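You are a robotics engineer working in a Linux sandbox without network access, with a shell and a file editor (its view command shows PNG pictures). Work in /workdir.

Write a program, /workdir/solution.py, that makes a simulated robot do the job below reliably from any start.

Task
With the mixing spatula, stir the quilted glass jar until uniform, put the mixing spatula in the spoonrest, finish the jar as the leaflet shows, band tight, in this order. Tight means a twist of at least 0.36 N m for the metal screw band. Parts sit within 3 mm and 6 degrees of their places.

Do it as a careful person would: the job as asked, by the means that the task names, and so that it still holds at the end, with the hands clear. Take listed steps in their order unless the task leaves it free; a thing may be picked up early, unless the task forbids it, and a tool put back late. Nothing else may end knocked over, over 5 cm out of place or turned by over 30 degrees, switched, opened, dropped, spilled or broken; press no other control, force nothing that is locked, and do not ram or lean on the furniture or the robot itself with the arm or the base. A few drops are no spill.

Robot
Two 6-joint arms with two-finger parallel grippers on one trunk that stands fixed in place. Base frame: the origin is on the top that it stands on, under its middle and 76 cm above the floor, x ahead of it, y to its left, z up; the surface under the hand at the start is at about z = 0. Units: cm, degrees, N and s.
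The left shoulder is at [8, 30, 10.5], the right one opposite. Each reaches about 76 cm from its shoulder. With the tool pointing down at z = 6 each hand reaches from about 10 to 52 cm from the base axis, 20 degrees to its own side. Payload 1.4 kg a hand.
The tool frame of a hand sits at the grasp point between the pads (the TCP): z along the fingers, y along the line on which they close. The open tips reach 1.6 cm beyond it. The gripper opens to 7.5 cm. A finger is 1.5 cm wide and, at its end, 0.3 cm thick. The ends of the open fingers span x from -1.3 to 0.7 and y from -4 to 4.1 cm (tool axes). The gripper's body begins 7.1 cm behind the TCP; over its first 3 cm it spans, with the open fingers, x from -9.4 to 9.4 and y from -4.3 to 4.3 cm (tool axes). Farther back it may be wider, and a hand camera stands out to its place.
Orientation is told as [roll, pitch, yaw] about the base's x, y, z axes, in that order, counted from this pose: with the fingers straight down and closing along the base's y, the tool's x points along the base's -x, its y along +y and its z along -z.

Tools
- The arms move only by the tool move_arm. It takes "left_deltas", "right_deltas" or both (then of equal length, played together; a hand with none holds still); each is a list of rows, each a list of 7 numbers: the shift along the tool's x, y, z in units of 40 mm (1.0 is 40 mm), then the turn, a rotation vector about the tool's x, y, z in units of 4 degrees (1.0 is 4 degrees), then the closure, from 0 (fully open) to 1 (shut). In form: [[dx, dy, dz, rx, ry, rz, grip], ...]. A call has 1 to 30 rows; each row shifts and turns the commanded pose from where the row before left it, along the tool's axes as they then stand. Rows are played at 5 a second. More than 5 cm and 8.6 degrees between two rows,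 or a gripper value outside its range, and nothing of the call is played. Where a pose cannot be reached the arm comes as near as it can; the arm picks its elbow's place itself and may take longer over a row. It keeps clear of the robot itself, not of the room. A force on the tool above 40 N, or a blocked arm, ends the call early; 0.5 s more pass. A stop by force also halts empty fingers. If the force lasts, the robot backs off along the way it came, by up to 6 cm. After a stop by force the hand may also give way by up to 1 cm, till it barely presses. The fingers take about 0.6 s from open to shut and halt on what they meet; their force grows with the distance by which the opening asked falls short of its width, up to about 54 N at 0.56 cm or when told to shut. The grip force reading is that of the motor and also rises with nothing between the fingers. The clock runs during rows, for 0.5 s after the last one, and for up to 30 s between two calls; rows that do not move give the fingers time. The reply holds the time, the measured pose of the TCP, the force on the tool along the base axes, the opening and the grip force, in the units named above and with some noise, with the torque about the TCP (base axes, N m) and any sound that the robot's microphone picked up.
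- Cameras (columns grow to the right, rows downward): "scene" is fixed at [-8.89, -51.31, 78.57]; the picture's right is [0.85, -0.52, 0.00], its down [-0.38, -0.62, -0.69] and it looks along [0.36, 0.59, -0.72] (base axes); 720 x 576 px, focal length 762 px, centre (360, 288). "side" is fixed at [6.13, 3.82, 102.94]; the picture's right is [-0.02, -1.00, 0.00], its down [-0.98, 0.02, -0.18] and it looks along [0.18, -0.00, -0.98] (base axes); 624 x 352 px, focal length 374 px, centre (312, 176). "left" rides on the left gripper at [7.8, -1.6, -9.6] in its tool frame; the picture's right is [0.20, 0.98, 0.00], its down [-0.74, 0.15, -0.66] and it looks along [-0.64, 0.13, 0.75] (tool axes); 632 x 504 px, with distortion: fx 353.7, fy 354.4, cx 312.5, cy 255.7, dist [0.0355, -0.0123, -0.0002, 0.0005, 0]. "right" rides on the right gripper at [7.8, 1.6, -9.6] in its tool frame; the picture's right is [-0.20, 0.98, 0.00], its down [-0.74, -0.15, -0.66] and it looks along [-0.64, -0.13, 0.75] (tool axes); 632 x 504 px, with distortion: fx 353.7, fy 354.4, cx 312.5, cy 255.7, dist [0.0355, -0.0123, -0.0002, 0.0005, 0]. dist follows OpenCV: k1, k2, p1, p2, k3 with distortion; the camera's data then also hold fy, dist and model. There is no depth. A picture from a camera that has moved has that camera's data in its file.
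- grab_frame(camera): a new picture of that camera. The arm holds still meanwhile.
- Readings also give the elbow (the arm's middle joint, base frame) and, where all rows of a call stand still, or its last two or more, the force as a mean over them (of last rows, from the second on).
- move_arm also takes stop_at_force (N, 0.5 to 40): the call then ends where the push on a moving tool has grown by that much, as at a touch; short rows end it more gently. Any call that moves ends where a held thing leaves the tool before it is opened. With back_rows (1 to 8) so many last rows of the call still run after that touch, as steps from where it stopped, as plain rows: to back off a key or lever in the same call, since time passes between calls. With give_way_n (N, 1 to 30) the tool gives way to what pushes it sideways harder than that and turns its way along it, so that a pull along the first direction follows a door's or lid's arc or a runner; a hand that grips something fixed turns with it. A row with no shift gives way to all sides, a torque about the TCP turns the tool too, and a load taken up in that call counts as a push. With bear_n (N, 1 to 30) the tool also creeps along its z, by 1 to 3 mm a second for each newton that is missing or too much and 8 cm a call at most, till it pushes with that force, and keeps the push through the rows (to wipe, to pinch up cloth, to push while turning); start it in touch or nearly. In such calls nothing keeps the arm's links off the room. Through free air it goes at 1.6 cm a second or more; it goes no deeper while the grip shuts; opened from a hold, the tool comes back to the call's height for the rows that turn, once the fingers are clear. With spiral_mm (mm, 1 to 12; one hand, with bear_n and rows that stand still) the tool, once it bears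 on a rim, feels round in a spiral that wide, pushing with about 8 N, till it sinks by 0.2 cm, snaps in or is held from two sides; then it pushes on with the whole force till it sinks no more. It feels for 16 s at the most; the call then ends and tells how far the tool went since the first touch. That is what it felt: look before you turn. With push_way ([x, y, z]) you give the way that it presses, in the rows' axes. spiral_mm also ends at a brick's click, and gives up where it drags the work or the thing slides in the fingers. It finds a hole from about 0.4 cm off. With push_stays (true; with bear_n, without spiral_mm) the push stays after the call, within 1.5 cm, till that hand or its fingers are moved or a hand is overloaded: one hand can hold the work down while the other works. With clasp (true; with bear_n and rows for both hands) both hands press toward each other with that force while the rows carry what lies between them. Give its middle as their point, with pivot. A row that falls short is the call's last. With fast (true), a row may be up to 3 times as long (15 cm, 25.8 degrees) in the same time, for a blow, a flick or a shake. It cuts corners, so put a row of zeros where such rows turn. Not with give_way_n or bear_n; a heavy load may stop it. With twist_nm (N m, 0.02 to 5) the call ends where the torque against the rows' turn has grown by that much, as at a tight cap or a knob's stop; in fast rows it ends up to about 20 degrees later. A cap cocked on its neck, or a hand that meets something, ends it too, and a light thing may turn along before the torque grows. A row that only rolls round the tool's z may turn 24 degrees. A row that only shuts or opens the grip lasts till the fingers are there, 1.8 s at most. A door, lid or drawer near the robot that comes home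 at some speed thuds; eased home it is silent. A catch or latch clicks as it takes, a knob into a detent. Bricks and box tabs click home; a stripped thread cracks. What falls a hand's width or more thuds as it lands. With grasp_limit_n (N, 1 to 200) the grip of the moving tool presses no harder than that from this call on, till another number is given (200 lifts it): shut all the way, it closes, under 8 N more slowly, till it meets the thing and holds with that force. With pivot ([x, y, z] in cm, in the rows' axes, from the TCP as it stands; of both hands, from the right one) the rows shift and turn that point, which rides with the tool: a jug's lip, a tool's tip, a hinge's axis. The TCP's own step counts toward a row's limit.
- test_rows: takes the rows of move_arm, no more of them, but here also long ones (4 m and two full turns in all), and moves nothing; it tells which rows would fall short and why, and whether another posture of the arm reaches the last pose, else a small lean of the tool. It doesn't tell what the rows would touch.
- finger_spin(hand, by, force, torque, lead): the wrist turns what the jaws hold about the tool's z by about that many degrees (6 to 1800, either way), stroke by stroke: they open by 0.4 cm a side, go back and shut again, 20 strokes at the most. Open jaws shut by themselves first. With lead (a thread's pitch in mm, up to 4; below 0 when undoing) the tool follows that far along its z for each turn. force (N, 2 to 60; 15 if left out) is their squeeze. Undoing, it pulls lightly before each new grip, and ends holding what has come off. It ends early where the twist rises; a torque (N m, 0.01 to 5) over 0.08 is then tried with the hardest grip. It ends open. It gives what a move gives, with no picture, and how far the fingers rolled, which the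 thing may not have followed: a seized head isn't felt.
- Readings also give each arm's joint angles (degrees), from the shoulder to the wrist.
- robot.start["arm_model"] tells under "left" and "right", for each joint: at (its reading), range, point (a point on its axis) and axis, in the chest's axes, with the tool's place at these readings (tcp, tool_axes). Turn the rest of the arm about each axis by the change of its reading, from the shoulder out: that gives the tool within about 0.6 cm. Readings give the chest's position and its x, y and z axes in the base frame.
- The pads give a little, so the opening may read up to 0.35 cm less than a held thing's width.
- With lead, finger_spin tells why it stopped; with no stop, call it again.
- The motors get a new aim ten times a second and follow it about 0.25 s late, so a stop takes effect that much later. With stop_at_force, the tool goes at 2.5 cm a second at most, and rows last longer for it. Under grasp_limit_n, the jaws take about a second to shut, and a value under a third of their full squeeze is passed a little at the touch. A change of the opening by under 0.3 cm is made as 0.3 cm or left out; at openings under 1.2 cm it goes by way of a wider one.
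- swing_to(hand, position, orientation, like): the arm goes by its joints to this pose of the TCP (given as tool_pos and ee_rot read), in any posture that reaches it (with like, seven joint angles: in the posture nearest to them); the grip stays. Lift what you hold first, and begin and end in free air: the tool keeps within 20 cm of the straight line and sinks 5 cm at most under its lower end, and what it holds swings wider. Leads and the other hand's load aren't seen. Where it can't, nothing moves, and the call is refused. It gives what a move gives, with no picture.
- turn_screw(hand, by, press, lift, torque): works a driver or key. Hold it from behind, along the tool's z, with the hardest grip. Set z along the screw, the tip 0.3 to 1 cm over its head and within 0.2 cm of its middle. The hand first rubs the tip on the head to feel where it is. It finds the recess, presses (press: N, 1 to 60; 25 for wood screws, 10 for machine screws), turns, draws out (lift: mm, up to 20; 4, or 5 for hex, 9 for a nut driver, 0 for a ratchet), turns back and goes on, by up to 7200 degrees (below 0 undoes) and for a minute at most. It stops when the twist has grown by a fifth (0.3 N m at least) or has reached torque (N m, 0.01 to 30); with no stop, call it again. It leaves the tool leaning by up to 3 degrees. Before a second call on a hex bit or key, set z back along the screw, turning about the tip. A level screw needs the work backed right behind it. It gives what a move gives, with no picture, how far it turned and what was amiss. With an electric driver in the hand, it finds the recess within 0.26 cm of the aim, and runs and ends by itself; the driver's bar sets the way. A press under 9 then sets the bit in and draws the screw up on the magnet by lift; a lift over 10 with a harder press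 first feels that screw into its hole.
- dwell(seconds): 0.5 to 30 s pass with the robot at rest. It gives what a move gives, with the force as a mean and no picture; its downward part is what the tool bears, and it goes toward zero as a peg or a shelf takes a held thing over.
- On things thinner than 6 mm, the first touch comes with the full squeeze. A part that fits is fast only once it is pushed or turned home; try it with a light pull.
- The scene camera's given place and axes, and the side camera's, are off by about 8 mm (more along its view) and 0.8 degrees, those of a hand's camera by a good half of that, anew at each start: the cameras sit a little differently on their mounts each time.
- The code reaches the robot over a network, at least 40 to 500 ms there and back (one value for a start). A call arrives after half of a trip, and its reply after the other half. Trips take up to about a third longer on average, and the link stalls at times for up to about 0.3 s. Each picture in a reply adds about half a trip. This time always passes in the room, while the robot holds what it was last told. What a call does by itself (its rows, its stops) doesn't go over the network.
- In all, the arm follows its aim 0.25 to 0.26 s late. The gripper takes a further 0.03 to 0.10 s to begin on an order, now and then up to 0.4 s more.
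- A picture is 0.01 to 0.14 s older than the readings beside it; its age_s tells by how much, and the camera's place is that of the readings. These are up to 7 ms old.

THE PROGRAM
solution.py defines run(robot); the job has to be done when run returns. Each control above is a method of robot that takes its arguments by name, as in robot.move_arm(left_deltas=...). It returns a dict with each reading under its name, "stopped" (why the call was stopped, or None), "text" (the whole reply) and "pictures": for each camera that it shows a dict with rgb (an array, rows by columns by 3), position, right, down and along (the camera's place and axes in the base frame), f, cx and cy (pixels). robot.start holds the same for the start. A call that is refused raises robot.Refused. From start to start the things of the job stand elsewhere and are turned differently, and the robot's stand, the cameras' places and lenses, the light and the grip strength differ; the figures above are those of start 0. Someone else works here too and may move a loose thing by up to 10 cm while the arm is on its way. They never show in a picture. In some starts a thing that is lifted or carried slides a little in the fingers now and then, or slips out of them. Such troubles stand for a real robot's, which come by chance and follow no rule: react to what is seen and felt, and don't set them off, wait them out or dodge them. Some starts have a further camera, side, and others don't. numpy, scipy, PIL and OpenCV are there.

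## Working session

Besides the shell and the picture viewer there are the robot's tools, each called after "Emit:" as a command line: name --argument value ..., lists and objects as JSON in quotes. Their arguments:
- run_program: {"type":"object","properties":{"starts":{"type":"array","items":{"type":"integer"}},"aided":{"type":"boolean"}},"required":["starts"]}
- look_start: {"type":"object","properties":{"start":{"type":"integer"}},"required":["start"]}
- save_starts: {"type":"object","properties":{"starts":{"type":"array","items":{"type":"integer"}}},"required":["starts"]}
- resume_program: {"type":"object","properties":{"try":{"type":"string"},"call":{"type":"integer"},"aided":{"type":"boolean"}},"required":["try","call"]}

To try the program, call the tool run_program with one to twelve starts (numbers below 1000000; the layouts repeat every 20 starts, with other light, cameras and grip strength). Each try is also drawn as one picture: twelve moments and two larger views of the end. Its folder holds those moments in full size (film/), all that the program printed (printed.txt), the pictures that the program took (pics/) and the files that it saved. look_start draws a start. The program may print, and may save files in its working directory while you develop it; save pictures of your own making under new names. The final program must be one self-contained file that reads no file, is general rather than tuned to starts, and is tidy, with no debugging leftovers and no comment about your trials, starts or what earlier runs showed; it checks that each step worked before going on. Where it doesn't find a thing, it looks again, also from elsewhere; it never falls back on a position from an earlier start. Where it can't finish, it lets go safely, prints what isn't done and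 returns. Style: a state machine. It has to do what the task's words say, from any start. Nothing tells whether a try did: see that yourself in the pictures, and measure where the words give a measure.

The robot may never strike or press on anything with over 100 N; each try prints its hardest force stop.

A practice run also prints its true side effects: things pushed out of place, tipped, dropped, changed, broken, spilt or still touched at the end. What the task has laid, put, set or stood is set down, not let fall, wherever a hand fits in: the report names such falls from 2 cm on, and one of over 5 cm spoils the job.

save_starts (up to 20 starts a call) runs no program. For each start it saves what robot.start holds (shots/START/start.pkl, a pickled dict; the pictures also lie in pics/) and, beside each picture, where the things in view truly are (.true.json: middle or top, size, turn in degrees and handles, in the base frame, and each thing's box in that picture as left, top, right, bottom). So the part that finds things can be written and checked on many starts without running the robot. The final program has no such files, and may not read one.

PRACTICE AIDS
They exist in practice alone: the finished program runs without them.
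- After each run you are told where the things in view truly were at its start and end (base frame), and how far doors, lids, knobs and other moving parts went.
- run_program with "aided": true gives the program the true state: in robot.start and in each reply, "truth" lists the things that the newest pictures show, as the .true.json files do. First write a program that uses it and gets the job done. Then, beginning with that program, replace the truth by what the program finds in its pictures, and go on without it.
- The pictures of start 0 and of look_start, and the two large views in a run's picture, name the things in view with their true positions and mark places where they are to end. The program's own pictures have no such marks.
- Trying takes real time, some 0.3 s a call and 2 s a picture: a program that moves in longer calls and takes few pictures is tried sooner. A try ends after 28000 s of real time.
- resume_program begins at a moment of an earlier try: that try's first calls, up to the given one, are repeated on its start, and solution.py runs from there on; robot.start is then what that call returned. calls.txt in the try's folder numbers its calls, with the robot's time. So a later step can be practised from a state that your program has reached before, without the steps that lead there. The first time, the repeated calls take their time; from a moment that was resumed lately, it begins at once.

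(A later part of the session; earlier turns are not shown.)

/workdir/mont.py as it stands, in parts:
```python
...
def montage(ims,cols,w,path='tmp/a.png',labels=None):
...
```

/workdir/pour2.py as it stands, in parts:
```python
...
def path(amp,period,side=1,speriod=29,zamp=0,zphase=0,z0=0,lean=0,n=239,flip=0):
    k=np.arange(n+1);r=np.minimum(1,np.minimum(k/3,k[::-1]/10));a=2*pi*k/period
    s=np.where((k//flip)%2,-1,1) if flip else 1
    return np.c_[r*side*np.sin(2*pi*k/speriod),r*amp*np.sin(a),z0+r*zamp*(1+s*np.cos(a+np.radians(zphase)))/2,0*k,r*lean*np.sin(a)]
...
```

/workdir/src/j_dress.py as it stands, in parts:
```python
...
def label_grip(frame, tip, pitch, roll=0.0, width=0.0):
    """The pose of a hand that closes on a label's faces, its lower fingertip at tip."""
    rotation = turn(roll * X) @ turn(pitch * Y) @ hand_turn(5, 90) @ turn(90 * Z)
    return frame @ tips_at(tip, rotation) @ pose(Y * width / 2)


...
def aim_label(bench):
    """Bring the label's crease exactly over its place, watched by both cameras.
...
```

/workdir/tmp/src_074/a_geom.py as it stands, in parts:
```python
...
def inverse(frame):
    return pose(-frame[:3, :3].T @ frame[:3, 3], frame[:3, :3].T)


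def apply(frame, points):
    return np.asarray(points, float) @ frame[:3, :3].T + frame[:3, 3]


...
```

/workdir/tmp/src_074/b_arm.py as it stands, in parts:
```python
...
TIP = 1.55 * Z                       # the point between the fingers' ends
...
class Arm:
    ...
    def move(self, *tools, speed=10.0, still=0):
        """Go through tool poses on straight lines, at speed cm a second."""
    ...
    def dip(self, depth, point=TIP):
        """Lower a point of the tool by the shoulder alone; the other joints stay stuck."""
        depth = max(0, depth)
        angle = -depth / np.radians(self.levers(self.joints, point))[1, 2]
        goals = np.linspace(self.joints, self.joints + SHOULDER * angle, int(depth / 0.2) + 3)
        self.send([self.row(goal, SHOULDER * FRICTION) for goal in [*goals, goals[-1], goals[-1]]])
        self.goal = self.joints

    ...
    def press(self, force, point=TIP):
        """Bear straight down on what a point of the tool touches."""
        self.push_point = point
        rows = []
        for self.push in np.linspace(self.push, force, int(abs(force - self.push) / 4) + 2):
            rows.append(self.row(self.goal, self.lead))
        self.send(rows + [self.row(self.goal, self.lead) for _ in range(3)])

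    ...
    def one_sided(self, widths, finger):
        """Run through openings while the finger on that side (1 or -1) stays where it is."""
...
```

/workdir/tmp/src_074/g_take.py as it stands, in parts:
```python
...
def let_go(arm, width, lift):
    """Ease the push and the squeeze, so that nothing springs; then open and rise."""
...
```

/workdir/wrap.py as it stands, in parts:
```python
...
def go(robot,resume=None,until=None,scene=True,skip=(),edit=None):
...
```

Emit:
run_program --starts '[12,18,10,13,2,5,9,16]' --aided true

```text
start 12: the program ran to its end; ended at 716 s after 370 calls; force stops 0; side effects: none; picture: runs/075_start12/film.png
truly, at the start (base frame, cm): mixing spatula middle [15.8, -14.9, 0.3], turned 12.0 degrees; quilted glass jar middle [31.1, 5.1, 5.1], turned -90.0 degrees; spoonrest inside top [42.0, -7.5, 0.4], turned -90.0 degrees; flat metal lid middle [21.3, 14.4, 2.1], turned -111.0 degrees; round scrub label middle [43.4, 30.4, 3.9], turned -90.0 degrees; jar collar middle [42.2, 12.1, 1.7], turned -90.0 degrees; small wooden scoop middle [46.6, 24.0, 4.5], turned -90.0 degrees; essential oil vial middle [46.6, 18.5, 3.6], turned -90.0 degrees; metal screw band middle [28.5, 24.9, 0.8], turned -60.0 degrees; jar finishing board middle [43.0, 19.5, 2.0], turned -90.0 degrees; lid middle [33.5, 41.5, 7.5], turned -80.0 degrees; vanilla cap middle [26.0, 34.5, 9.8], turned -78.0 degrees; lavender oil bottle middle [33.5, 41.5, 4.0], turned -80.0 degrees; medium measuring spoon middle [30.9, -25.0, 0.6], turned 7.0 degrees; small measuring spoon middle [29.1, -29.9, 0.5], turned -2.0 degrees; vanilla extract bottle middle [26.0, 34.5, 5.1], turned -78.0 degrees
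truly, at the end (base frame, cm): mixing spatula middle [15.8, -14.9, 0.3], turned 12.0 degrees; quilted glass jar middle [30.8, 5.3, 5.1], turned -88.0 degrees; spoonrest inside top [42.0, -7.5, 0.4], turned -90.0 degrees; flat metal lid middle [30.8, 5.3, 10.2], turned -10.0 degrees; round scrub label middle [30.9, 5.3, 10.4], turned -91.0 degrees; jar collar middle [30.9, 5.3, 10.0], turned -89.0 degrees; small wooden scoop middle [30.9, 0.5, 10.1], turned -89.0 degrees; essential oil vial middle [30.8, 10.2, 9.8], turned -88.0 degrees; metal screw band middle [30.8, 5.3, 9.7], turned 105.0 degrees; vanilla cap middle [26.0, 34.5, 9.8], turned -78.0 degrees; vanilla extract bottle middle [26.0, 34.5, 5.1], turned -78.0 degrees; lid middle [33.5, 41.5, 7.5], turned -80.0 degrees; lavender oil bottle middle [33.5, 41.5, 4.0], turned -80.0 degrees; small measuring spoon middle [29.1, -29.9, 0.5], turned -2.0 degrees; medium measuring spoon middle [30.9, -25.0, 0.6], turned 7.0 degrees; lid middle [30.0, 48.5, 7.5], turned -105.0 degrees
truly, parts that move: kitchen scale tare button slides from 0 (shut) to 2 (open) mm: -0 at the start, -0 to -0 on the way, -0 at the end
The jar is finished.

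start 18: the program ran to its end; ended at 628 s after 379 calls; force stops 0; side effects: none; picture: runs/075_start18/film.png
truly, at the start (base frame, cm): mixing spatula middle [24.2, -15.8, 0.3], turned 6.0 degrees; quilted glass jar middle [31.1, 5.1, 5.1], turned -90.0 degrees; spoonrest inside top [42.0, -7.5, 0.4], turned -90.0 degrees; flat metal lid middle [23.6, 14.2, 2.1], turned -82.0 degrees; round scrub label middle [43.4, 30.4, 3.9], turned -90.0 degrees; jar collar middle [42.2, 12.1, 1.7], turned -90.0 degrees; small wooden scoop middle [46.6, 24.0, 4.5], turned -90.0 degrees; essential oil vial middle [46.6, 18.5, 3.6], turned -90.0 degrees; metal screw band middle [28.5, 24.9, 0.8], turned -60.0 degrees; jar finishing board middle [43.0, 19.5, 2.0], turned -90.0 degrees; lid middle [33.5, 41.5, 7.5], turned -80.0 degrees; vanilla cap middle [26.0, 34.5, 9.8], turned -78.0 degrees; medium measuring spoon middle [30.9, -25.0, 0.6], turned 7.0 degrees; small measuring spoon middle [29.1, -29.9, 0.5], turned -2.0 degrees; lavender oil bottle middle [33.5, 41.5, 4.0], turned -80.0 degrees; vanilla extract bottle middle [26.0, 34.5, 5.1], turned -78.0 degrees
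truly, at the end (base frame, cm): mixing spatula middle [24.2, -15.8, 0.3], turned 6.0 degrees; quilted glass jar middle [31.2, 5.7, 5.1], turned -91.0 degrees; spoonrest inside top [42.0, -7.5, 0.4], turned -90.0 degrees; flat metal lid middle [31.2, 5.6, 10.2], turned -91.0 degrees; round scrub label middle [31.3, 5.6, 10.4], turned -90.0 degrees; jar collar middle [31.2, 5.6, 10.0], turned -88.0 degrees; small wooden scoop middle [31.3, 0.8, 10.1], turned -88.0 degrees; essential oil vial middle [31.1, 10.5, 9.8], turned -90.0 degrees; metal screw band middle [31.2, 5.7, 9.7], turned 10.0 degrees; vanilla cap middle [26.0, 34.5, 9.8], turned -78.0 degrees; vanilla extract bottle middle [26.0, 34.5, 5.1], turned -78.0 degrees; lid middle [33.5, 41.5, 7.5], turned -80.0 degrees; small measuring spoon middle [29.1, -29.9, 0.5], turned -2.0 degrees; medium measuring spoon middle [30.9, -25.0, 0.6], turned 7.0 degrees; lavender oil bottle middle [33.5, 41.5, 4.0], turned -80.0 degrees; lid middle [30.0, 48.5, 7.5], turned -105.0 degrees
truly, parts that move: kitchen scale tare button slides from 0 (shut) to 2 (open) mm: -0 at the start, -0 to -0 on the way, -0 at the end
The jar is finished.

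start 10: the program ran to its end; ended at 636 s after 365 calls; force stops 0; side effects: none; picture: runs/075_start10/film.png
truly, at the start (base frame, cm): mixing spatula middle [16.6, -14.0, 0.3], turned 7.0 degrees; quilted glass jar middle [31.1, 5.1, 5.1], turned -90.0 degrees; spoonrest inside top [42.0, -7.5, 0.4], turned -90.0 degrees; flat metal lid middle [24.9, 15.5, 2.1], turned -89.0 degrees; round scrub label middle [43.4, 30.4, 3.9], turned -90.0 degrees; jar collar middle [42.2, 12.1, 1.7], turned -90.0 degrees; small wooden scoop middle [46.6, 24.0, 4.5], turned -90.0 degrees; essential oil vial middle [46.6, 18.5, 3.6], turned -90.0 degrees; metal screw band middle [28.5, 24.9, 0.8], turned -60.0 degrees; jar finishing board middle [43.0, 19.5, 2.0], turned -90.0 degrees; lid middle [33.5, 41.5, 7.5], turned -80.0 degrees; vanilla cap middle [26.0, 34.5, 9.8], turned -78.0 degrees; medium measuring spoon middle [30.9, -25.0, 0.6], turned 7.0 degrees; small measuring spoon middle [29.1, -29.9, 0.5], turned -2.0 degrees; lavender oil bottle middle [33.5, 41.5, 4.0], turned -80.0 degrees; vanilla extract bottle middle [26.0, 34.5, 5.1], turned -78.0 degrees
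truly, at the end (base frame, cm): mixing spatula middle [16.6, -14.0, 0.3], turned 7.0 degrees; quilted glass jar middle [31.1, 5.9, 5.1], turned -90.0 degrees; spoonrest inside top [42.0, -7.5, 0.4], turned -90.0 degrees; flat metal lid middle [31.1, 5.9, 10.2], turned -86.0 degrees; round scrub label middle [31.1, 5.9, 10.4], turned -89.0 degrees; jar collar middle [31.1, 6.0, 10.0], turned -90.0 degrees; small wooden scoop middle [31.1, 1.1, 10.1], turned -90.0 degrees; essential oil vial middle [31.2, 10.9, 9.8], turned -91.0 degrees; metal screw band middle [31.1, 5.9, 9.7], turned 19.0 degrees; vanilla cap middle [26.0, 34.5, 9.8], turned -78.0 degrees; vanilla extract bottle middle [26.0, 34.5, 5.1], turned -78.0 degrees; lid middle [33.5, 41.5, 7.5], turned -80.0 degrees; small measuring spoon middle [29.1, -29.9, 0.5], turned -2.0 degrees; medium measuring spoon middle [30.9, -25.0, 0.6], turned 7.0 degrees; lavender oil bottle middle [33.5, 41.5, 4.0], turned -80.0 degrees; lid middle [30.0, 48.5, 7.5], turned -105.0 degrees
truly, parts that move: kitchen scale tare button slides from 0 (shut) to 2 (open) mm: -0 at the start, -0 to -0 on the way, -0 at the end
The jar is finished.

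start 13: the program ran to its end; ended at 691 s after 395 calls; force stops 0; side effects: none; picture: runs/075_start13/film.png
truly, at the start (base frame, cm): mixing spatula middle [25.8, -16.3, 0.3], turned 2.0 degrees; quilted glass jar middle [31.1, 5.1, 5.1], turned -90.0 degrees; spoonrest inside top [42.0, -7.5, 0.4], turned -90.0 degrees; flat metal lid middle [25.6, 14.4, 2.1], turned -93.0 degrees; round scrub label middle [43.4, 30.4, 3.9], turned -90.0 degrees; jar collar middle [42.2, 12.1, 1.7], turned -90.0 degrees; small wooden scoop middle [46.6, 24.0, 4.5], turned -90.0 degrees; essential oil vial middle [46.6, 18.5, 3.6], turned -90.0 degrees; metal screw band middle [28.5, 24.9, 0.8], turned -60.0 degrees; jar finishing board middle [43.0, 19.5, 2.0], turned -90.0 degrees; lid middle [33.5, 41.5, 7.5], turned -80.0 degrees; vanilla cap middle [26.0, 34.5, 9.8], turned -78.0 degrees; medium measuring spoon middle [30.9, -25.0, 0.6], turned 7.0 degrees; lavender oil bottle middle [33.5, 41.5, 4.0], turned -80.0 degrees; small measuring spoon middle [29.1, -29.9, 0.5], turned -2.0 degrees; vanilla extract bottle middle [26.0, 34.5, 5.1], turned -78.0 degrees
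truly, at the end (base frame, cm): mixing spatula middle [25.8, -16.3, 0.3], turned 2.0 degrees; quilted glass jar middle [31.0, 5.6, 5.1], turned -89.0 degrees; spoonrest inside top [42.0, -7.5, 0.4], turned -90.0 degrees; flat metal lid middle [31.0, 5.6, 10.2], turned 48.0 degrees; round scrub label middle [31.0, 5.6, 10.4], turned -89.0 degrees; jar collar middle [31.0, 5.6, 10.0], turned -92.0 degrees; small wooden scoop middle [30.8, 0.7, 10.1], turned -92.0 degrees; essential oil vial middle [31.1, 10.4, 9.8], turned -94.0 degrees; metal screw band middle [31.0, 5.6, 9.7], turned -50.0 degrees; vanilla cap middle [26.0, 34.5, 9.8], turned -78.0 degrees; vanilla extract bottle middle [26.0, 34.5, 5.1], turned -78.0 degrees; lid middle [33.5, 41.5, 7.5], turned -80.0 degrees; small measuring spoon middle [29.1, -29.9, 0.5], turned -2.0 degrees; medium measuring spoon middle [30.9, -25.0, 0.6], turned 7.0 degrees; lavender oil bottle middle [33.5, 41.5, 4.0], turned -80.0 degrees; lid middle [30.0, 48.5, 7.5], turned -105.0 degrees
The jar is finished.

start 2: the program ran to its end; ended at 698 s after 362 calls; force stops 0; side effects: none; picture: runs/075_start2/film.png
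truly, at the start (base frame, cm): mixing spatula middle [17.6, -14.3, 0.3], turned -10.0 degrees; quilted glass jar middle [31.1, 5.1, 5.1], turned -90.0 degrees; spoonrest inside top [42.0, -7.5, 0.4], turned -90.0 degrees; flat metal lid middle [20.5, 13.7, 2.1], turned -82.0 degrees; round scrub label middle [43.4, 30.4, 3.9], turned -90.0 degrees; jar collar middle [42.2, 12.1, 1.7], turned -90.0 degrees; small wooden scoop middle [46.6, 24.0, 4.5], turned -90.0 degrees; essential oil vial middle [46.6, 18.5, 3.6], turned -90.0 degrees; metal screw band middle [28.5, 24.9, 0.8], turned -60.0 degrees; jar finishing board middle [43.0, 19.5, 2.0], turned -90.0 degrees; lid middle [33.5, 41.5, 7.5], turned -80.0 degrees; vanilla cap middle [26.0, 34.5, 9.8], turned -78.0 degrees; medium measuring spoon middle [30.9, -25.0, 0.6], turned 7.0 degrees; small measuring spoon middle [29.1, -29.9, 0.5], turned -2.0 degrees; lavender oil bottle middle [33.5, 41.5, 4.0], turned -80.0 degrees; vanilla extract bottle middle [26.0, 34.5, 5.1], turned -78.0 degrees
truly, at the end (base frame, cm): mixing spatula middle [17.6, -14.3, 0.3], turned -10.0 degrees; quilted glass jar middle [31.0, 5.8, 5.1], turned -89.0 degrees; spoonrest inside top [42.0, -7.5, 0.4], turned -90.0 degrees; flat metal lid middle [31.1, 5.9, 10.2], turned 24.0 degrees; round scrub label middle [31.0, 6.0, 10.4], turned -77.0 degrees; jar collar middle [31.0, 5.9, 10.0], turned -88.0 degrees; small wooden scoop middle [31.2, 1.0, 10.2], turned -88.0 degrees; essential oil vial middle [30.8, 10.8, 9.8], turned -88.0 degrees; metal screw band middle [31.0, 5.8, 9.7], turned 13.0 degrees; vanilla cap middle [26.0, 34.5, 9.8], turned -78.0 degrees; vanilla extract bottle middle [26.0, 34.5, 5.1], turned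 -78.0 degrees; lid middle [33.5, 41.5, 7.5], turned -80.0 degrees; small measuring spoon middle [29.1, -29.9, 0.5], turned -2.0 degrees; medium measuring spoon middle [30.9, -25.0, 0.6], turned 7.0 degrees; lavender oil bottle middle [33.5, 41.5, 4.0], turned -80.0 degrees; lid middle [30.0, 48.5, 7.5], turned -105.0 degrees
The jar is finished.

start 5: the program ran to its end; ended at 745 s after 378 calls; force stops 0; side effects: none; picture: runs/075_start5/film.png
truly, at the start (base frame, cm): mixing spatula middle [17.8, -17.6, 0.3], turned -2.0 degrees; quilted glass jar middle [31.1, 5.1, 5.1], turned -90.0 degrees; spoonrest inside top [42.0, -7.5, 0.4], turned -90.0 degrees; flat metal lid middle [24.4, 15.5, 2.1], turned -77.0 degrees; round scrub label middle [43.4, 30.4, 3.9], turned -90.0 degrees; jar collar middle [42.2, 12.1, 1.7], turned -90.0 degrees; small wooden scoop middle [46.6, 24.0, 4.5], turned -90.0 degrees; essential oil vial middle [46.6, 18.5, 3.6], turned -90.0 degrees; metal screw band middle [28.5, 24.9, 0.8], turned -60.0 degrees; jar finishing board middle [43.0, 19.5, 2.0], turned -90.0 degrees; lid middle [33.5, 41.5, 7.5], turned -80.0 degrees; vanilla cap middle [26.0, 34.5, 9.8], turned -78.0 degrees; medium measuring spoon middle [30.9, -25.0, 0.6], turned 7.0 degrees; small measuring spoon middle [29.1, -29.9, 0.5], turned -2.0 degrees; lavender oil bottle middle [33.5, 41.5, 4.0], turned -80.0 degrees; vanilla extract bottle middle [26.0, 34.5, 5.1], turned -78.0 degrees
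truly, at the end (base frame, cm): mixing spatula middle [17.8, -17.6, 0.3], turned -2.0 degrees; quilted glass jar middle [31.2, 5.7, 5.1], turned -90.0 degrees; spoonrest inside top [42.0, -7.5, 0.4], turned -90.0 degrees; flat metal lid middle [31.2, 5.8, 10.2], turned -69.0 degrees; round scrub label middle [31.3, 5.8, 10.4], turned -88.0 degrees; jar collar middle [31.2, 5.7, 10.0], turned -91.0 degrees; small wooden scoop middle [31.0, 0.8, 10.2], turned -90.0 degrees; essential oil vial middle [31.3, 10.5, 9.8], turned -90.0 degrees; metal screw band middle [31.2, 5.7, 9.7], turned 100.0 degrees; vanilla cap middle [26.0, 34.5, 9.8], turned -78.0 degrees; vanilla extract bottle middle [26.0, 34.5, 5.1], turned -78.0 degrees; lid middle [33.5, 41.5, 7.5], turned -80.0 degrees; small measuring spoon middle [29.1, -29.9, 0.5], turned -2.0 degrees; medium measuring spoon middle [30.9, -25.0, 0.6], turned 7.0 degrees; lavender oil bottle middle [33.5, 41.5, 4.0], turned -80.0 degrees; lid middle [30.0, 48.5, 7.5], turned -105.0 degrees
truly, parts that move: kitchen scale tare button slides from 0 (shut) to 2 (open) mm: -0 at the start, -0 to -0 on the way, -0 at the end
The jar is finished.

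start 9: the program ran to its end; ended at 680 s after 370 calls; force stops 0; side effects: none; picture: runs/075_start9/film.png
truly, at the start (base frame, cm): mixing spatula middle [25.7, -17.6, 0.3], turned -17.0 degrees; quilted glass jar middle [31.1, 5.1, 5.1], turned -90.0 degrees; spoonrest inside top [42.0, -7.5, 0.4], turned -90.0 degrees; flat metal lid middle [21.8, 13.7, 2.1], turned -98.0 degrees; round scrub label middle [43.2, 30.0, 3.9], turned -90.0 degrees; jar collar middle [42.0, 11.7, 1.7], turned -90.0 degrees; small wooden scoop middle [46.4, 23.6, 4.5], turned -90.0 degrees; essential oil vial middle [46.4, 18.1, 3.6], turned -90.0 degrees; metal screw band middle [28.5, 24.9, 0.8], turned -60.0 degrees; jar finishing board middle [42.8, 19.1, 2.0], turned -90.0 degrees; lid middle [33.5, 41.5, 7.5], turned -80.0 degrees; vanilla cap middle [26.0, 34.5, 9.8], turned -78.0 degrees; medium measuring spoon middle [30.9, -25.0, 0.6], turned 7.0 degrees; small measuring spoon middle [29.1, -29.9, 0.5], turned -2.0 degrees; lavender oil bottle middle [33.5, 41.5, 4.0], turned -80.0 degrees; vanilla extract bottle middle [26.0, 34.5, 5.1], turned -78.0 degrees
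truly, at the end (base frame, cm): mixing spatula middle [25.7, -17.6, 0.3], turned -17.0 degrees; quilted glass jar middle [31.6, 5.6, 5.1], turned -89.0 degrees; spoonrest inside top [42.0, -7.5, 0.4], turned -90.0 degrees; flat metal lid middle [31.7, 5.6, 10.2], turned -4.0 degrees; round scrub label middle [31.6, 5.5, 10.4], turned -90.0 degrees; jar collar middle [31.6, 5.6, 10.0], turned -90.0 degrees; small wooden scoop middle [31.6, 0.7, 10.2], turned -90.0 degrees; essential oil vial middle [31.7, 10.4, 9.8], turned -91.0 degrees; metal screw band middle [31.6, 5.6, 9.7], turned 15.0 degrees; vanilla cap middle [26.0, 34.5, 9.8], turned -78.0 degrees; vanilla extract bottle middle [26.0, 34.5, 5.1], turned -78.0 degrees; lid middle [33.5, 41.5, 7.5], turned -80.0 degrees; small measuring spoon middle [29.1, -29.9, 0.5], turned -2.0 degrees; medium measuring spoon middle [30.9, -25.0, 0.6], turned 7.0 degrees; lavender oil bottle middle [33.5, 41.5, 4.0], turned -80.0 degrees; lid middle [30.0, 48.5, 7.5], turned -105.0 degrees
truly, parts that move: kitchen scale tare button slides from 0 (shut) to 2 (open) mm: -0 at the start, -0 to -0 on the way, -0 at the end
The jar is finished.

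start 16: the program ran to its end; ended at 678 s after 374 calls; force stops 0; side effects: none; picture: runs/075_start16/film.png
truly, at the start (base frame, cm): mixing spatula middle [21.4, -16.1, 0.3], turned 4.0 degrees; quilted glass jar middle [31.1, 5.1, 5.1], turned -90.0 degrees; spoonrest inside top [42.0, -7.5, 0.4], turned -90.0 degrees; flat metal lid middle [23.2, 14.7, 2.1], turned -66.0 degrees; round scrub label middle [43.4, 30.4, 3.9], turned -90.0 degrees; jar collar middle [42.2, 12.1, 1.7], turned -90.0 degrees; small wooden scoop middle [46.6, 24.0, 4.5], turned -90.0 degrees; essential oil vial middle [46.6, 18.5, 3.6], turned -90.0 degrees; metal screw band middle [28.5, 24.9, 0.8], turned -60.0 degrees; jar finishing board middle [43.0, 19.5, 2.0], turned -90.0 degrees; lid middle [33.5, 41.5, 7.5], turned -80.0 degrees; vanilla cap middle [26.0, 34.5, 9.8], turned -78.0 degrees; medium measuring spoon middle [30.9, -25.0, 0.6], turned 7.0 degrees; small measuring spoon middle [29.1, -29.9, 0.5], turned -2.0 degrees; lavender oil bottle middle [33.5, 41.5, 4.0], turned -80.0 degrees; vanilla extract bottle middle [26.0, 34.5, 5.1], turned -78.0 degrees
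truly, at the end (base frame, cm): mixing spatula middle [21.4, -16.1, 0.3], turned 4.0 degrees; quilted glass jar middle [31.2, 5.8, 5.1], turned -88.0 degrees; spoonrest inside top [42.0, -7.5, 0.4], turned -90.0 degrees; flat metal lid middle [31.2, 5.8, 10.2], turned -65.0 degrees; round scrub label middle [31.2, 5.8, 10.4], turned -89.0 degrees; jar collar middle [31.1, 5.8, 10.0], turned -91.0 degrees; small wooden scoop middle [31.0, 0.9, 10.2], turned -86.0 degrees; essential oil vial middle [31.3, 10.6, 9.8], turned -90.0 degrees; metal screw band middle [31.2, 5.8, 9.7], turned 13.0 degrees; vanilla cap middle [26.0, 34.5, 9.8], turned -78.0 degrees; vanilla extract bottle middle [26.0, 34.5, 5.1], turned -78.0 degrees; lid middle [33.5, 41.5, 7.5], turned -80.0 degrees; small measuring spoon middle [29.1, -29.9, 0.5], turned -2.0 degrees; medium measuring spoon middle [30.9, -25.0, 0.6], turned 7.0 degrees; lavender oil bottle middle [33.5, 41.5, 4.0], turned -80.0 degrees; lid middle [30.0, 48.5, 7.5], turned -105.0 degrees
truly, parts that move: kitchen scale tare button slides from 0 (shut) to 2 (open) mm: -0 at the start, -0 to -0 on the way, -0 at the end
The jar is finished.
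```

```bash
cd /workdir; for s in 12 18 10 13 2 5 9 16; do echo "-- $s"; grep -E "SQ|!!" runs/075_start$s/log.txt | cut -c1-170; done; awk '/== take the label/{p=1} /== take the collar/{p=0} p' runs/075_start2/log.txt | cut -c1-200
```

```text
-- 12
   SQ before ahead 3.6 collar [30.8, 5.3, 10.0] y-80.0 t0 | quilted [30.8, 5.3, 5.1] y-88.0 t0
   SQ after collar [30.8, 5.3, 10.0] y-80.0 t0 | quilted [30.8, 5.3, 5.1] y-88.0 t0 | scrub label [30.9, 5.4, 10.4] y-91.0 t0
   SQ before ahead 3.6 collar [30.8, 5.3, 10.0] y-79.0 t0 | quilted [30.8, 5.3, 5.1] y-88.0 t0
   SQ after collar [30.9, 5.3, 10.0] y-89.0 t0 | quilted [30.8, 5.3, 5.1] y-88.0 t0 | scrub label [30.9, 5.3, 10.4] y-91.0 t0
-- 18
   SQ before ahead -1.1 collar [31.1, 5.6, 10.0] y-101.0 t0 | quilted [31.2, 5.7, 5.1] y-91.0 t0
   SQ after collar [31.2, 5.7, 10.0] y-90.0 t0 | quilted [31.2, 5.7, 5.1] y-91.0 t0 | scrub label [31.3, 5.6, 10.4] y-90.0 t0
   SQ before ahead -1.1 collar [31.2, 5.6, 10.0] y-88.0 t0 | quilted [31.2, 5.7, 5.1] y-91.0 t0
   SQ after collar [31.2, 5.6, 10.0] y-88.0 t0 | quilted [31.2, 5.7, 5.1] y-91.0 t0 | scrub label [31.3, 5.6, 10.4] y-90.0 t0
-- 10
   SQ before ahead -0.3 collar [31.0, 5.8, 10.0] y-101.0 t0 | quilted [31.1, 5.9, 5.1] y-90.0 t0
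   SQ after collar [31.2, 5.9, 10.0] y-91.0 t0 | quilted [31.1, 5.9, 5.1] y-90.0 t0 | scrub label [31.1, 5.9, 10.4] y-89.0 t0
   SQ before ahead -0.3 collar [31.1, 5.9, 10.0] y-90.0 t0 | quilted [31.1, 5.9, 5.1] y-90.0 t0
   SQ after collar [31.1, 5.9, 10.0] y-90.0 t0 | quilted [31.1, 5.9, 5.1] y-90.0 t0 | scrub label [31.1, 5.9, 10.4] y-89.0 t0
-- 13
   SQ before ahead -2.4 collar [31.1, 5.5, 10.0] y-80.0 t0 | quilted [31.0, 5.6, 5.1] y-89.0 t0
   SQ after collar [31.1, 5.5, 10.0] y-80.0 t0 | quilted [31.0, 5.6, 5.1] y-89.0 t0 | scrub label [31.0, 5.6, 10.4] y-89.0 t0
   SQ before ahead -2.4 collar [31.0, 5.5, 10.0] y-80.0 t0 | quilted [31.0, 5.6, 5.1] y-89.0 t0
   SQ after collar [31.0, 5.6, 10.0] y-92.0 t0 | quilted [31.0, 5.6, 5.1] y-89.0 t0 | scrub label [31.0, 5.6, 10.4] y-89.0 t0
-- 2
   SQ before ahead 0.2 collar [31.0, 5.9, 10.0] y-88.0 t0 | quilted [31.0, 5.8, 5.1] y-89.0 t0
   SQ after collar [31.0, 5.9, 10.0] y-88.0 t0 | quilted [31.0, 5.8, 5.1] y-89.0 t0 | scrub label [31.0, 5.9, 10.4] y-77.0 t0
   SQ before ahead 0.2 collar [31.0, 5.9, 10.0] y-88.0 t0 | quilted [31.0, 5.8, 5.1] y-89.0 t0
   SQ after collar [31.0, 5.9, 10.0] y-88.0 t0 | quilted [31.0, 5.8, 5.1] y-89.0 t0 | scrub label [31.0, 6.0, 10.4] y-77.0 t0
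-- 5
   SQ before ahead 1.3 collar [31.2, 5.7, 10.0] y-91.0 t0 | quilted [31.2, 5.7, 5.1] y-90.0 t0
   SQ after collar [31.2, 5.7, 10.0] y-91.0 t0 | quilted [31.2, 5.7, 5.1] y-90.0 t0 | scrub label [31.3, 5.8, 10.4] y-88.0 t0
   SQ before ahead 1.3 collar [31.2, 5.7, 10.0] y-91.0 t0 | quilted [31.2, 5.7, 5.1] y-90.0 t0
   SQ after collar [31.2, 5.7, 10.0] y-91.0 t0 | quilted [31.2, 5.7, 5.1] y-90.0 t0 | scrub label [31.3, 5.8, 10.4] y-88.0 t0
-- 9
   SQ before ahead -1.2 collar [31.6, 5.7, 10.0] y-91.0 t0 | quilted [31.6, 5.6, 5.1] y-90.0 t0
   SQ after collar [31.6, 5.7, 10.0] y-91.0 t0 | quilted [31.6, 5.6, 5.1] y-90.0 t0 | scrub label [31.6, 5.5, 10.4] y-90.0 t0
   SQ before ahead -1.2 collar [31.6, 5.6, 10.0] y-90.0 t0 | quilted [31.6, 5.6, 5.1] y-89.0 t0
   SQ after collar [31.6, 5.6, 10.0] y-90.0 t0 | quilted [31.6, 5.6, 5.1] y-89.0 t0 | scrub label [31.6, 5.5, 10.4] y-90.0 t0
-- 16
   SQ before ahead 0.8 collar [31.2, 5.9, 10.0] y-91.0 t0 | quilted [31.2, 5.8, 5.1] y-88.0 t0
   SQ after collar [31.2, 5.9, 10.0] y-91.0 t0 | quilted [31.2, 5.8, 5.1] y-88.0 t0 | scrub label [31.2, 5.8, 10.4] y-89.0 t0
   SQ before ahead 0.8 collar [31.1, 5.8, 10.0] y-91.0 t0 | quilted [31.2, 5.8, 5.1] y-88.0 t0
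   SQ after collar [31.1, 5.8, 10.0] y-91.0 t0 | quilted [31.2, 5.8, 5.1] y-88.0 t0 | scrub label [31.2, 5.8, 10.4] y-89.0 t0
== take the label call 203 t 403.4 06:39:56
   fit 45 label  ['l210'] [42.84 30.14  3.47] y-0 t0 q0.84 d0.17 T [43.4, 30.4, 3.9] 
      ~ 211 label [43.4 30.4  4.2] y-90 t0
   one_sided 212 0.02
      ~ 213 label [43.6 30.3  5. ] y-91 t19
   feel 214 (array([-0.45, -0.01, -0.72]), array([-0.64, -0.52, 25.22]))
      ~ 215 label [43.3 30.5 12.6] y-91 t16
   fit 46 ? _label ['l218'] [43.03 30.53 12.14] y-0 t36 q0.53 d0.65 T None 
   fit 47 ? _label ['l218'] [42.84 30.25 12.02] y-0 t18 q0.68 d0.17 T None 
   fit 48 ? _label ['l218'] [42.79 30.26 12.06] y-1 t18 q0.69 d0.05 T None 
   fit 49 ? _label ['l218'] [42.61 30.52 11.48] y-1 t18 q0.41 d0.89 T None 
   fit 50 ? _label ['l218'] [42.4  30.57 11.7 ] y-1 t10 q0.43 d0.94 T None 
   fit 51 ? _label ['l218'] [42.61 29.71 13.02] y-0 t43 q0.22 d0.64 T None 
   fit 52 ? _label ['l218'] [42.43 29.84 13.1 ] y-0 t52 q0.21 d0.49 T None 
== stick the label on call 218 t 446.1 06:41:15
   fit 53 band  ['r222'] [30.62  5.54  8.65] y-1 t0 q0.84 d0.49 T [31.0, 5.8, 9.7] 
   fit 54 band  ['r225'] [30.66  5.49  8.62] y-1 t0 q0.73 d0.07 T [31.0, 5.8, 9.7] 
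   fit 55 band  ['l224'] [30.79  5.57  8.73] y-1 t0 q0.64 d0.21 T [31.0, 5.8, 9.7] 
   fit 56 label _label ['l224', 'r225'] [30.46  5.81 13.6 ] y0 t40 q0.60 d0.39 T [30.6, 5.8, 14.1] 31
   fit 57 label _label ['l224', 'r225'] [30.46  5.5  13.69] y0 t29 q0.67 d0.21 T [30.6, 5.8, 14.1] 31
   fit 58 label _label ['l224', 'r225'] [30.46  5.43 13.74] y0 t30 q0.67 d0.31 T [30.6, 5.8, 14.1] 31
   fit 59 label _label ['l224', 'r225'] [30.51  5.51 13.77] y-0 t32 q0.66 d0.44 T [30.6, 5.8, 14.1] 31
   fit 60 label _label ['l224', 'r225'] [30.96  4.95 13.79] y0 t7 q0.34 d1.01 T [30.6, 5.8, 14.1] 31
   fit 61 label _label ['l224', 'r225'] [29.84  5.77 14.29] y0 t22 q0.23 d0.68 T [30.6, 5.8, 14.1] 31
   fit 62 label _label ['l224', 'r225'] [30.11  5.23 14.54] y2 t54 q0.30 d0.48 T [30.6, 5.8, 14.1] 31
   fit 63 band  ['r228'] [30.62  5.56  8.67] y-1 t0 q0.74 d0.19 T [31.0, 5.8, 9.7] 
   fit 64 band  ['l227'] [30.83  5.62  8.8 ] y-1 t0 q0.77 d0.30 T [31.0, 5.8, 9.7] 
   fit 65 label _label ['l227', 'r228'] [30.14  6.13 11.3 ] y1 t71 q0.45 d0.70 T [30.9, 6.0, 11.6] 27
   fit 66 label _label ['l227', 'r228'] [29.99  6.18 11.22] y0 t66 q0.44 d0.67 T [30.9, 6.0, 11.6] 27
   fit 67 label _label ['l227', 'r228'] [30.66  5.75 10.88] y2 t17 q0.74 d0.21 T [30.9, 6.0, 11.6] 27
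   fit 68 label _label ['l227', 'r228'] [30.64  5.74 10.82] y1 t16 q0.77 d0.25 T [30.9, 6.0, 11.6] 27
   fit 69 label _label ['l227', 'r228'] [30.63  5.74 10.81] y0 t15 q0.76 d0.44 T [30.9, 6.0, 11.6] 27
   fit 70 label _label ['l227', 'r228'] [30.62  5.74 10.79] y1 t14 q0.76 d0.67 T [30.9, 6.0, 11.6] 27
   fit 71 label _label ['l227', 'r228'] [31.09  5.43 11.18] y1 t4 q0.51 d0.73 T [30.9, 6.0, 11.6] 27
   fit 72 band  ['r231'] [30.62  5.56  8.65] y-1 t0 q0.76 d0.22 T [31.0, 5.8, 9.7] 
   fit 73 band  ['l230'] [30.82  5.59  8.82] y-1 t0 q0.77 d0.31 T [31.0, 5.8, 9.7] 
   fit 74 label _label ['l230', 'r231'] [30.53  5.65 10.48] y161 t95 q0.39 d0.36 T [31.1, 5.9, 11.6] 27
   fit 75 label _label ['l230', 'r231'] [30.19  6.   11.33] y-1 t68 q0.47 d0.68 T [31.1, 5.9, 11.6] 27
   fit 76 label _label ['l230', 'r231'] [30.81  5.67 10.9 ] y1 t17 q0.76 d0.20 T [31.1, 5.9, 11.6] 27
   fit 77 label _label ['l230', 'r231'] [30.79  5.66 10.85] y1 t15 q0.77 d0.23 T [31.1, 5.9, 11.6] 27
   fit 78 label _label ['l230', 'r231'] [30.78  5.66 10.83] y0 t14 q0.77 d0.44 T [31.1, 5.9, 11.6] 27
   fit 79 label _label ['l230', 'r231'] [30.78  5.66 10.82] y0 t14 q0.78 d0.65 T [31.1, 5.9, 11.6] 27
   fit 80 label _label ['l230', 'r231'] [31.15  5.39 11.2 ] y0 t3 q0.54 d0.65 T [31.1, 5.9, 11.6] 27
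      ~ 233 label [31.1  6.  10.8] y-89 t0
      ~ 236 lid [31.   5.8 10.2] y25 t0
      ~ 236 label [31.   5.8 10.8] y-76 t0
   one_sided 236 1.64
      ~ 239 label [31.1  5.9 10.4] y-76 t0
== smooth the label call 240 t 490.8 06:44:03
   fit 81 band  ['r266'] [30.56  5.62  8.63] y-1 t0 q0.79 d0.27 T [31.0, 5.8, 9.7] 
   fit 82 label label ['r266'] [30.59  5.78 10.06] y-1 t0 q0.86 d0.17 T [31.1, 6.0, 10.4] 
```

```bash
cd /workdir; python - <<'P'
import sys;sys.path.insert(0,'/workdir')
from dev import *
ims=[]
for s in (2,9):
    L=sorted(glob.glob(f'runs/075_start{s}/pics/*_left.png'),key=lambda f:int(os.path.basename(f).split('_')[0]))
    ims.append(cv2.imread(L[-1])[:,:,::-1])
ims.append(cv2.imread('start0/pics/000_left.png')[:,:,::-1])
sc=cv2.imread('start0/pics/000_scene.png')[:,:,::-1]
ims.append(sc)
montage(ims,2,640)
P
grep -n -A14 "^class Label" src/e_things.py
```

```text
79:class Label(Thing):
80-    name, size, heights, seat = "label", (4.8, 4.8, 0), (3.9,), 10.3
81-    edges = [Circle(radius, 0) for radius in (2.4, 2.15, 2.05)]
82-    front = [Outline([radius * direction(angle) for angle in range(-100, 101, 10)])
83-             for radius in (2.4, 2.15, 2.05)]
84-
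85-    @staticmethod
86-    def looks(plan, yaw):
87-        pale = around(plan.light, 0, 2) - around(plan.light, 2.7, 3.3)
88-        return plan.ring(2.4) / 0.5 * degree(pale, 0.5)
89-
90-
91-class Collar(Thing):
92-    name, size, heights, top, seat = "collar", (8.1, 11.6, 1.5), (0.9, 0.0), 1.5, 9.3
93-    grasp, turns = tips_at((0, 4.95, 0.65), hand_turn(-90, 22)), (0, 180)
```

View /workdir/tmp/a.png

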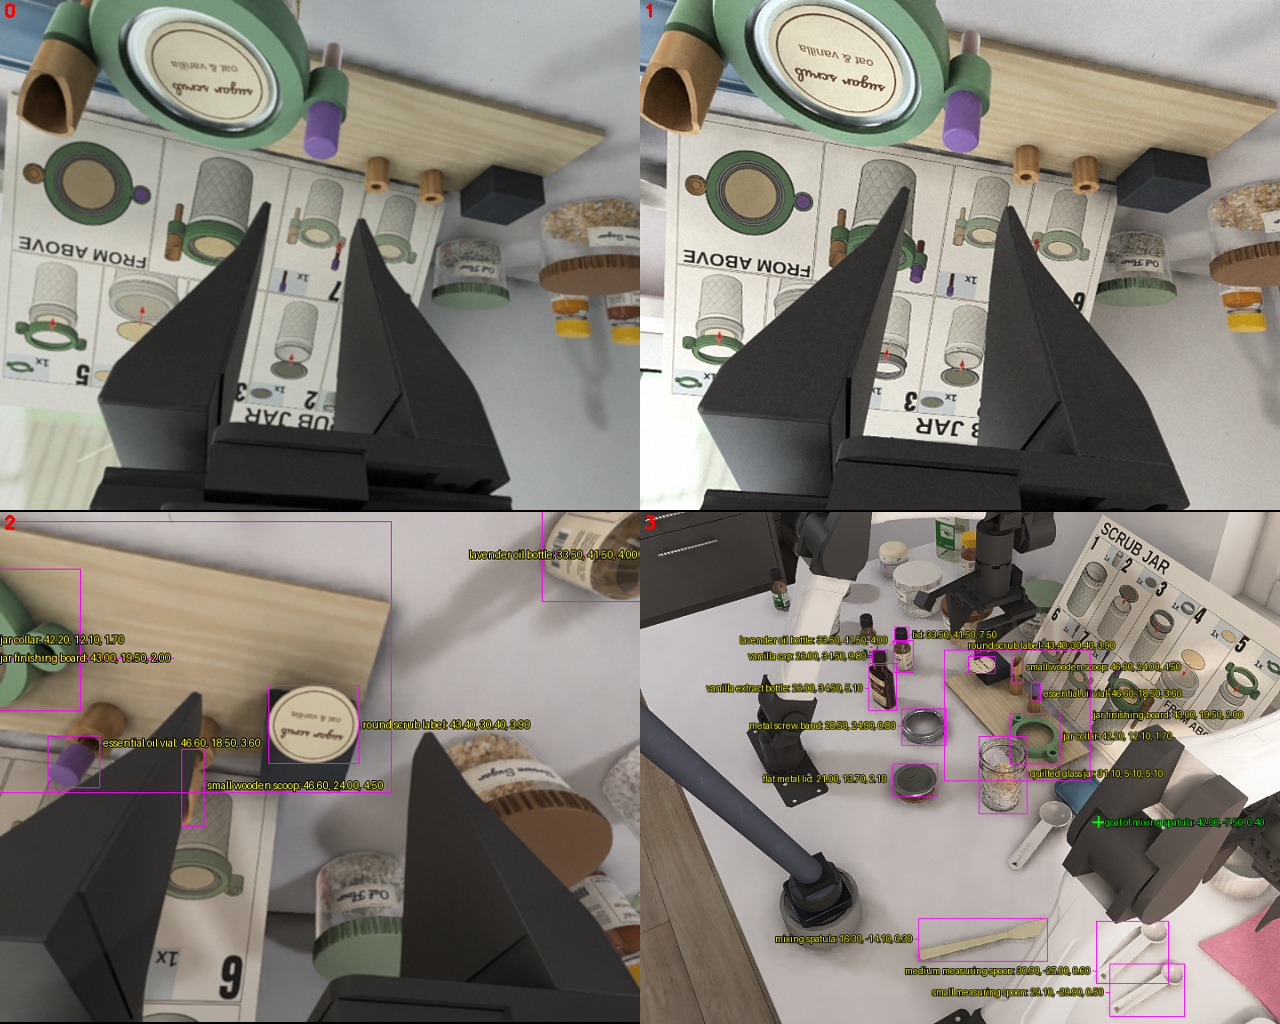

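```bash
cd /workdir; for d in runs/062_start* runs/069_start* runs/072_start* runs/075_start*; do [ -f $d/log.txt ] || continue; grep -q "stick the label" $d/log.txt || continue; echo "$d: $(awk '/^== take the label/{p=1} /^== take the collar/{p=0} p&&/^==/{printf "|%s ",$2} p&&/~ [0-9]+ label/{match($0,/y-?[0-9]+ t/); y=substr($0,RSTART+1,RLENGTH-3); printf "%s:%s ",$2,y} p&&/one_sided/{printf "os%s ",$2}' $d/log.txt)"; done; grep -n -A22 "def one_sided" src/b_arm.py; grep -n -A14 "^def let_go" src/g_take.py; sed -n 228,241p runs/075_start2/calls.txt | cut -c1-250
```

```text
runs/062_start33: |take 217:-90 218:-90 os218 219:-90 221:-90 |stick 239:-88 242:-82 os242 245:-82 |smooth 
runs/062_start40: |take 210:-90 os211 212:-87 214:-86 |stick 235:-91 os238 239:-92 |smooth 
runs/062_start57: |take 208:-90 209:-90 os209 210:-91 212:-91 |stick 231:-90 os234 237:-90 |smooth 
runs/062_start61: |take 215:-91 os216 217:-87 219:-86 |stick 238:-90 os241 242:-92 |smooth 
runs/062_start63: |take 206:-90 os207 208:-87 210:-86 |stick 230:-88 os233 236:-86 |smooth 
runs/062_start65: |take 215:-90 216:-90 os216 217:-91 219:-91 |stick 245:-91 248:-92 os248 |smooth 
runs/062_start66: |take 215:-90 216:-92 os216 217:-92 219:-95 |stick 238:-92 os241 242:-94 |smooth 
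runs/062_start68: |take 208:-88 os209 210:-85 212:-85 |stick 235:-90 os238 241:-91 |smooth 
runs/069_start14: |take 380:-90 os381 382:-86 384:-85 |stick 402:-91 os405 408:-90 |smooth 
runs/069_start16: |take 327:-90 os328 329:-87 331:-87 |stick 354:-91 357:-92 os357 360:-93 |smooth 
runs/069_start26: |take 358:-90 os359 360:-87 362:-86 |stick 381:-92 384:-93 os384 |smooth 390:-93 
runs/069_start5: |take 406:-90 407:-90 os407 408:-90 410:-90 411:-90 412:-90 |stick 433:-91 os436 437:-90 |smooth 
runs/069_start57: |take 421:-90 os422 423:-89 425:-88 427:-89 |stick 444:-90 os447 448:-90 |smooth |smooth |smooth |smooth 
runs/069_start75: |take 410:-90 411:-91 os411 412:-91 414:-92 |stick 433:-90 436:-96 os436 |smooth 
runs/069_start81: |take 382:-91 383:-96 os383 384:-97 386:-97 |stick 405:-90 os408 411:-90 |smooth 
runs/069_start9: |take 340:-90 341:-91 os341 342:-91 344:-91 |stick 371:-90 374:-84 os374 377:-85 |smooth |smooth |smooth |smooth 
runs/072_start12: |take 398:-90 os399 400:-85 402:-84 |stick 427:-94 430:-87 os430 433:-86 |smooth 
runs/075_start10: |take 216:-90 os217 218:-87 220:-86 |stick 239:-89 os242 243:-89 |smooth 
runs/075_start12: |take 219:-90 220:-90 os220 221:-91 223:-91 |stick 245:-91 os248 251:-90 |smooth 
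runs/075_start13: |take 225:-90 os226 227:-87 229:-86 |stick 252:-90 os255 258:-89 |smooth 
runs/075_start16: |take 211:-90 os212 213:-87 215:-87 |stick 233:-90 os236 239:-90 |smooth 
runs/075_start18: |take 216:-90 217:-90 os217 218:-91 220:-91 |stick 242:-90 os245 248:-89 |smooth 
runs/075_start2: |take 211:-90 os212 213:-91 215:-91 |stick 233:-89 236:-76 os236 239:-76 |smooth 
runs/075_start5: |take 221:-90 os222 223:-86 225:-85 |stick 243:-90 246:-86 os246 249:-88 |smooth 
runs/075_start9: |take 215:-90 os216 217:-88 219:-88 |stick 237:-91 os240 243:-90 |smooth 
386:    def one_sided(self, widths, finger):
387-        """Run through openings while the finger on that side (1 or -1) stays where it is."""
388-        start, rows = self.target @ pose(finger * Y * FULL_OPENING * (1 - self.closure) / 2), []
389-        for width in widths:
390-            self.preset(width)
391-            goal = self.posture(start @ pose(-finger * Y * width / 2), self.goal)
392-            rows.append(self.row(goal, np.clip(self.lead + 5 * (goal - self.goal), -FRICTION, FRICTION)))
393-        self.send(rows)
394-
395-    def look(self):
396-        picture = self.rig.robot.grab_frame(camera=self.side)["pictures"][self.side]
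397-        view = View(picture, self.pose @ self.mount)
398-        view.tool, view.opening = self.pose, self.opening
399-        view.joints = self.joints - self.slack + self.chain.sag(self.joints)
400-        return view
401-
402-
403-class Rig:
404-    """The robot with its two arms."""
405-
406-    def __init__(self, robot):
407-        self.robot = robot
408-        self.left, self.right = Arm(self, "left"), Arm(self, "right")
46:def let_go(arm, width, lift):
47-    """Ease the push and the squeeze, so that nothing springs; then open and rise."""
48-    arm.press(0, arm.push_point)
49-    if arm.closure == 1 and arm.opening > 0.3:
50-        arm.shut(1)
51-    arm.open(width)
52-    arm.shift(lift * Z, speed=4, still=1)
53-
54-
55-def set_down(bench, arm, place):
56-    """Lower what a hand holds onto a place, let go, and see that it lies there."""
57-    thing, tool = arm.held, place @ inverse(arm.hold)
58-    arm.land(shifted(tool, -0.3 * Z), 2)
59-    bench.places[thing] = place
60-    let_go(arm, thing.room, 3)
228 470.7 s grab_frame
229 473.2 s move_arm
230 473.4 s grab_frame
231 473.8 s grab_frame
232 477.8 s move_arm
233 479.7 s move_arm
234 481.7 s move_arm
235 483.9 s move_arm
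236 486.0 s move_arm
237 488.2 s move_arm
238 489.4 s move_arm
239 490.8 s move_arm
240 491.0 s grab_frame
241 492.9 s move_arm
```

```bash
cd /workdir
cat > tmp/rel.py <<'P'
import sys; sys.path.insert(0,'/workdir')
from wrap import *
def main(robot,resume,variant):
    def stick(bench,thing):
        arm,top=bench.left,aim_label(bench);R=bench.rig.robot
        def say(k): log('   >>',k,R.n,'tip',apply(inverse(top)@arm.pose,TIP),'rpy',np.degrees(np.arcsin((inverse(top)@arm.pose)[2,:2])).round(1),'w',arm.opening,'F',arm.force.round(1),R.say('scrub label','flat metal','quilted'))
        arm.dip(apply(arm.pose,CREASE)[2]-top[2,3]-0.2);say('dip')
        x,y,_=apply(inverse(top)@arm.pose,CREASE)
        arm.held=None
        variant(arm,top,x,y,say)
    STATES['stick the label on']=(stick,)+STATES['stick the label on'][1:]
    go(robot,resume=resume,until='smooth the label',scene=False)
def base(arm,top,x,y,say):
    arm.move(label_grip(top,(x,y,0.1),94),speed=3,still=1);say('94')
    arm.dip(0.3);say('dip')
    arm.press(9);say('press')
    arm.one_sided((0.4,0.8,0.8,1.2,1.6,1.6,1.6),1);say('open')
    let_go(arm,1.6,1.5);say('up')
P
cat > solution.py <<'P'
import sys; sys.path.insert(0,'/workdir/tmp')
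from rel import *
def run(robot): main(robot,'075_start2/c218',base)
P
ls runs/075_start2/*.pkl | tr '\n' ' '; python -c "
import sys;sys.path.insert(0,'.');import solution;print('ok')"; sed -n 300,385p src/b_arm.py
```

```text
runs/075_start2/c0.pkl runs/075_start2/c105.pkl runs/075_start2/c115.pkl runs/075_start2/c127.pkl runs/075_start2/c203.pkl runs/075_start2/c218.pkl runs/075_start2/c240.pkl runs/075_start2/c267.pkl runs/075_start2/c280.pkl runs/075_start2/c291.pkl runs/075_start2/c301.pkl runs/075_start2/c311.pkl runs/075_start2/c329.pkl runs/075_start2/c341.pkl runs/075_start2/c62.pkl runs/075_start2/c72.pkl runs/075_start2/c83.pkl runs/075_start2/fits.pkl ok
    def follow(self, tools, still=0):
        """Run through tool poses, one row each."""
        path = [self.goal]
        for tool in tools:
            path.append(self.posture(tool, path[-1]))
        self.play(path[1:], still)

    def move(self, *tools, speed=10.0, still=0):
        """Go through tool poses on straight lines, at speed cm a second."""
        path, last = [], self.target
        for tool in tools:
            length, angle = gap(last, tool)
            count = int(max(5 * length / speed, angle / min(6, 2 + speed / 2))) + 1
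            path += [blend(last, tool, (k + 1) / count) for k in range(count)]
            last = tool
        self.follow(path, still)

    def shift(self, by, speed=6.0, still=0):
        self.move(shifted(self.target, by), speed=speed, still=still)

    def settle(self, tool, point=TIP, within=0.05, tries=8):
        """Bring a point of the tool exactly over its place at the given pose.

        Only the wrist moves. It backs off and comes again each time, since a
        sticking joint does not follow a small change of its aim.
        """
        wanted, overshoot = apply(tool, point), np.zeros(6)
        for count in range(tries):
            error = (wanted - apply(self.pose, point))[:2]
            if np.linalg.norm(error) < within * (1 + count / 12):
                break
            levers = np.radians(self.levers(self.joints, point))[3:, :2]
            change = np.linalg.solve(levers @ levers.T + 0.002 * np.eye(3), levers @ error)
            goal = self.joints + np.r_[0, 0, 0, np.clip(change, -2, 2)]
            back, forth = -WRIST * (FRICTION + 0.6), WRIST * (0.8 * FRICTION - overshoot)
            self.send([self.row(goal, lead) for lead in (back, back, forth)])
            overshoot += (self.joints - goal) / (count + 2)
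        self.goal, self.lead = self.joints, self.goal + self.lead - self.joints

    def dip(self, depth, point=TIP):
        """Lower a point of the tool by the shoulder alone; the other joints stay stuck."""
        depth = max(0, depth)
        angle = -depth / np.radians(self.levers(self.joints, point))[1, 2]
        goals = np.linspace(self.joints, self.joints + SHOULDER * angle, int(depth / 0.2) + 3)
        self.send([self.row(goal, SHOULDER * FRICTION) for goal in [*goals, goals[-1], goals[-1]]])
        self.goal = self.joints

    def land(self, tool, height, point=TIP, gate=0.0):
        """Come down on a pose from a height over it; tells how much too high it ends.

        The way is an arc about the shoulder. It is exactly in line at the height gate.
        """
        joints = self.posture(shifted(tool, gate * Z), self.goal)
        rise = np.radians(self.levers(joints, point))[1, 2]
        above = self.true_pose(joints + SHOULDER * (height - gate) / rise)
        self.move(above, speed=4)
        self.settle(above, point, 0.07)
        self.dip(apply(self.pose, point)[2] - apply(tool, point)[2], point)
        return apply(self.pose, point)[2] - apply(tool, point)[2]

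    def press(self, force, point=TIP):
        """Bear straight down on what a point of the tool touches."""
        self.push_point = point
        rows = []
        for self.push in np.linspace(self.push, force, int(abs(force - self.push) / 4) + 2):
            rows.append(self.row(self.goal, self.lead))
        self.send(rows + [self.row(self.goal, self.lead) for _ in range(3)])

    def levers(self, joints, point):
        """How a point of the tool moves for a radian of each joint."""
        tool, points, axes = self.chain.frames(joints + self.offsets)
        return np.cross(axes, apply(tool, point) - points)

    def preset(self, width=FULL_OPENING):
        """Give the fingers an opening during the next move."""
        self.closure, self.held = float(np.clip(1 - width / FULL_OPENING, 0, 1)), None

    def open(self, width=FULL_OPENING):
        self.preset(width)
        self.play([], still=2)
        self.squeeze = FULL_SQUEEZE

    def shut(self, squeeze=FULL_SQUEEZE):
        self.closure, self.squeeze = 1.0, squeeze
        self.play([], still=4)
```

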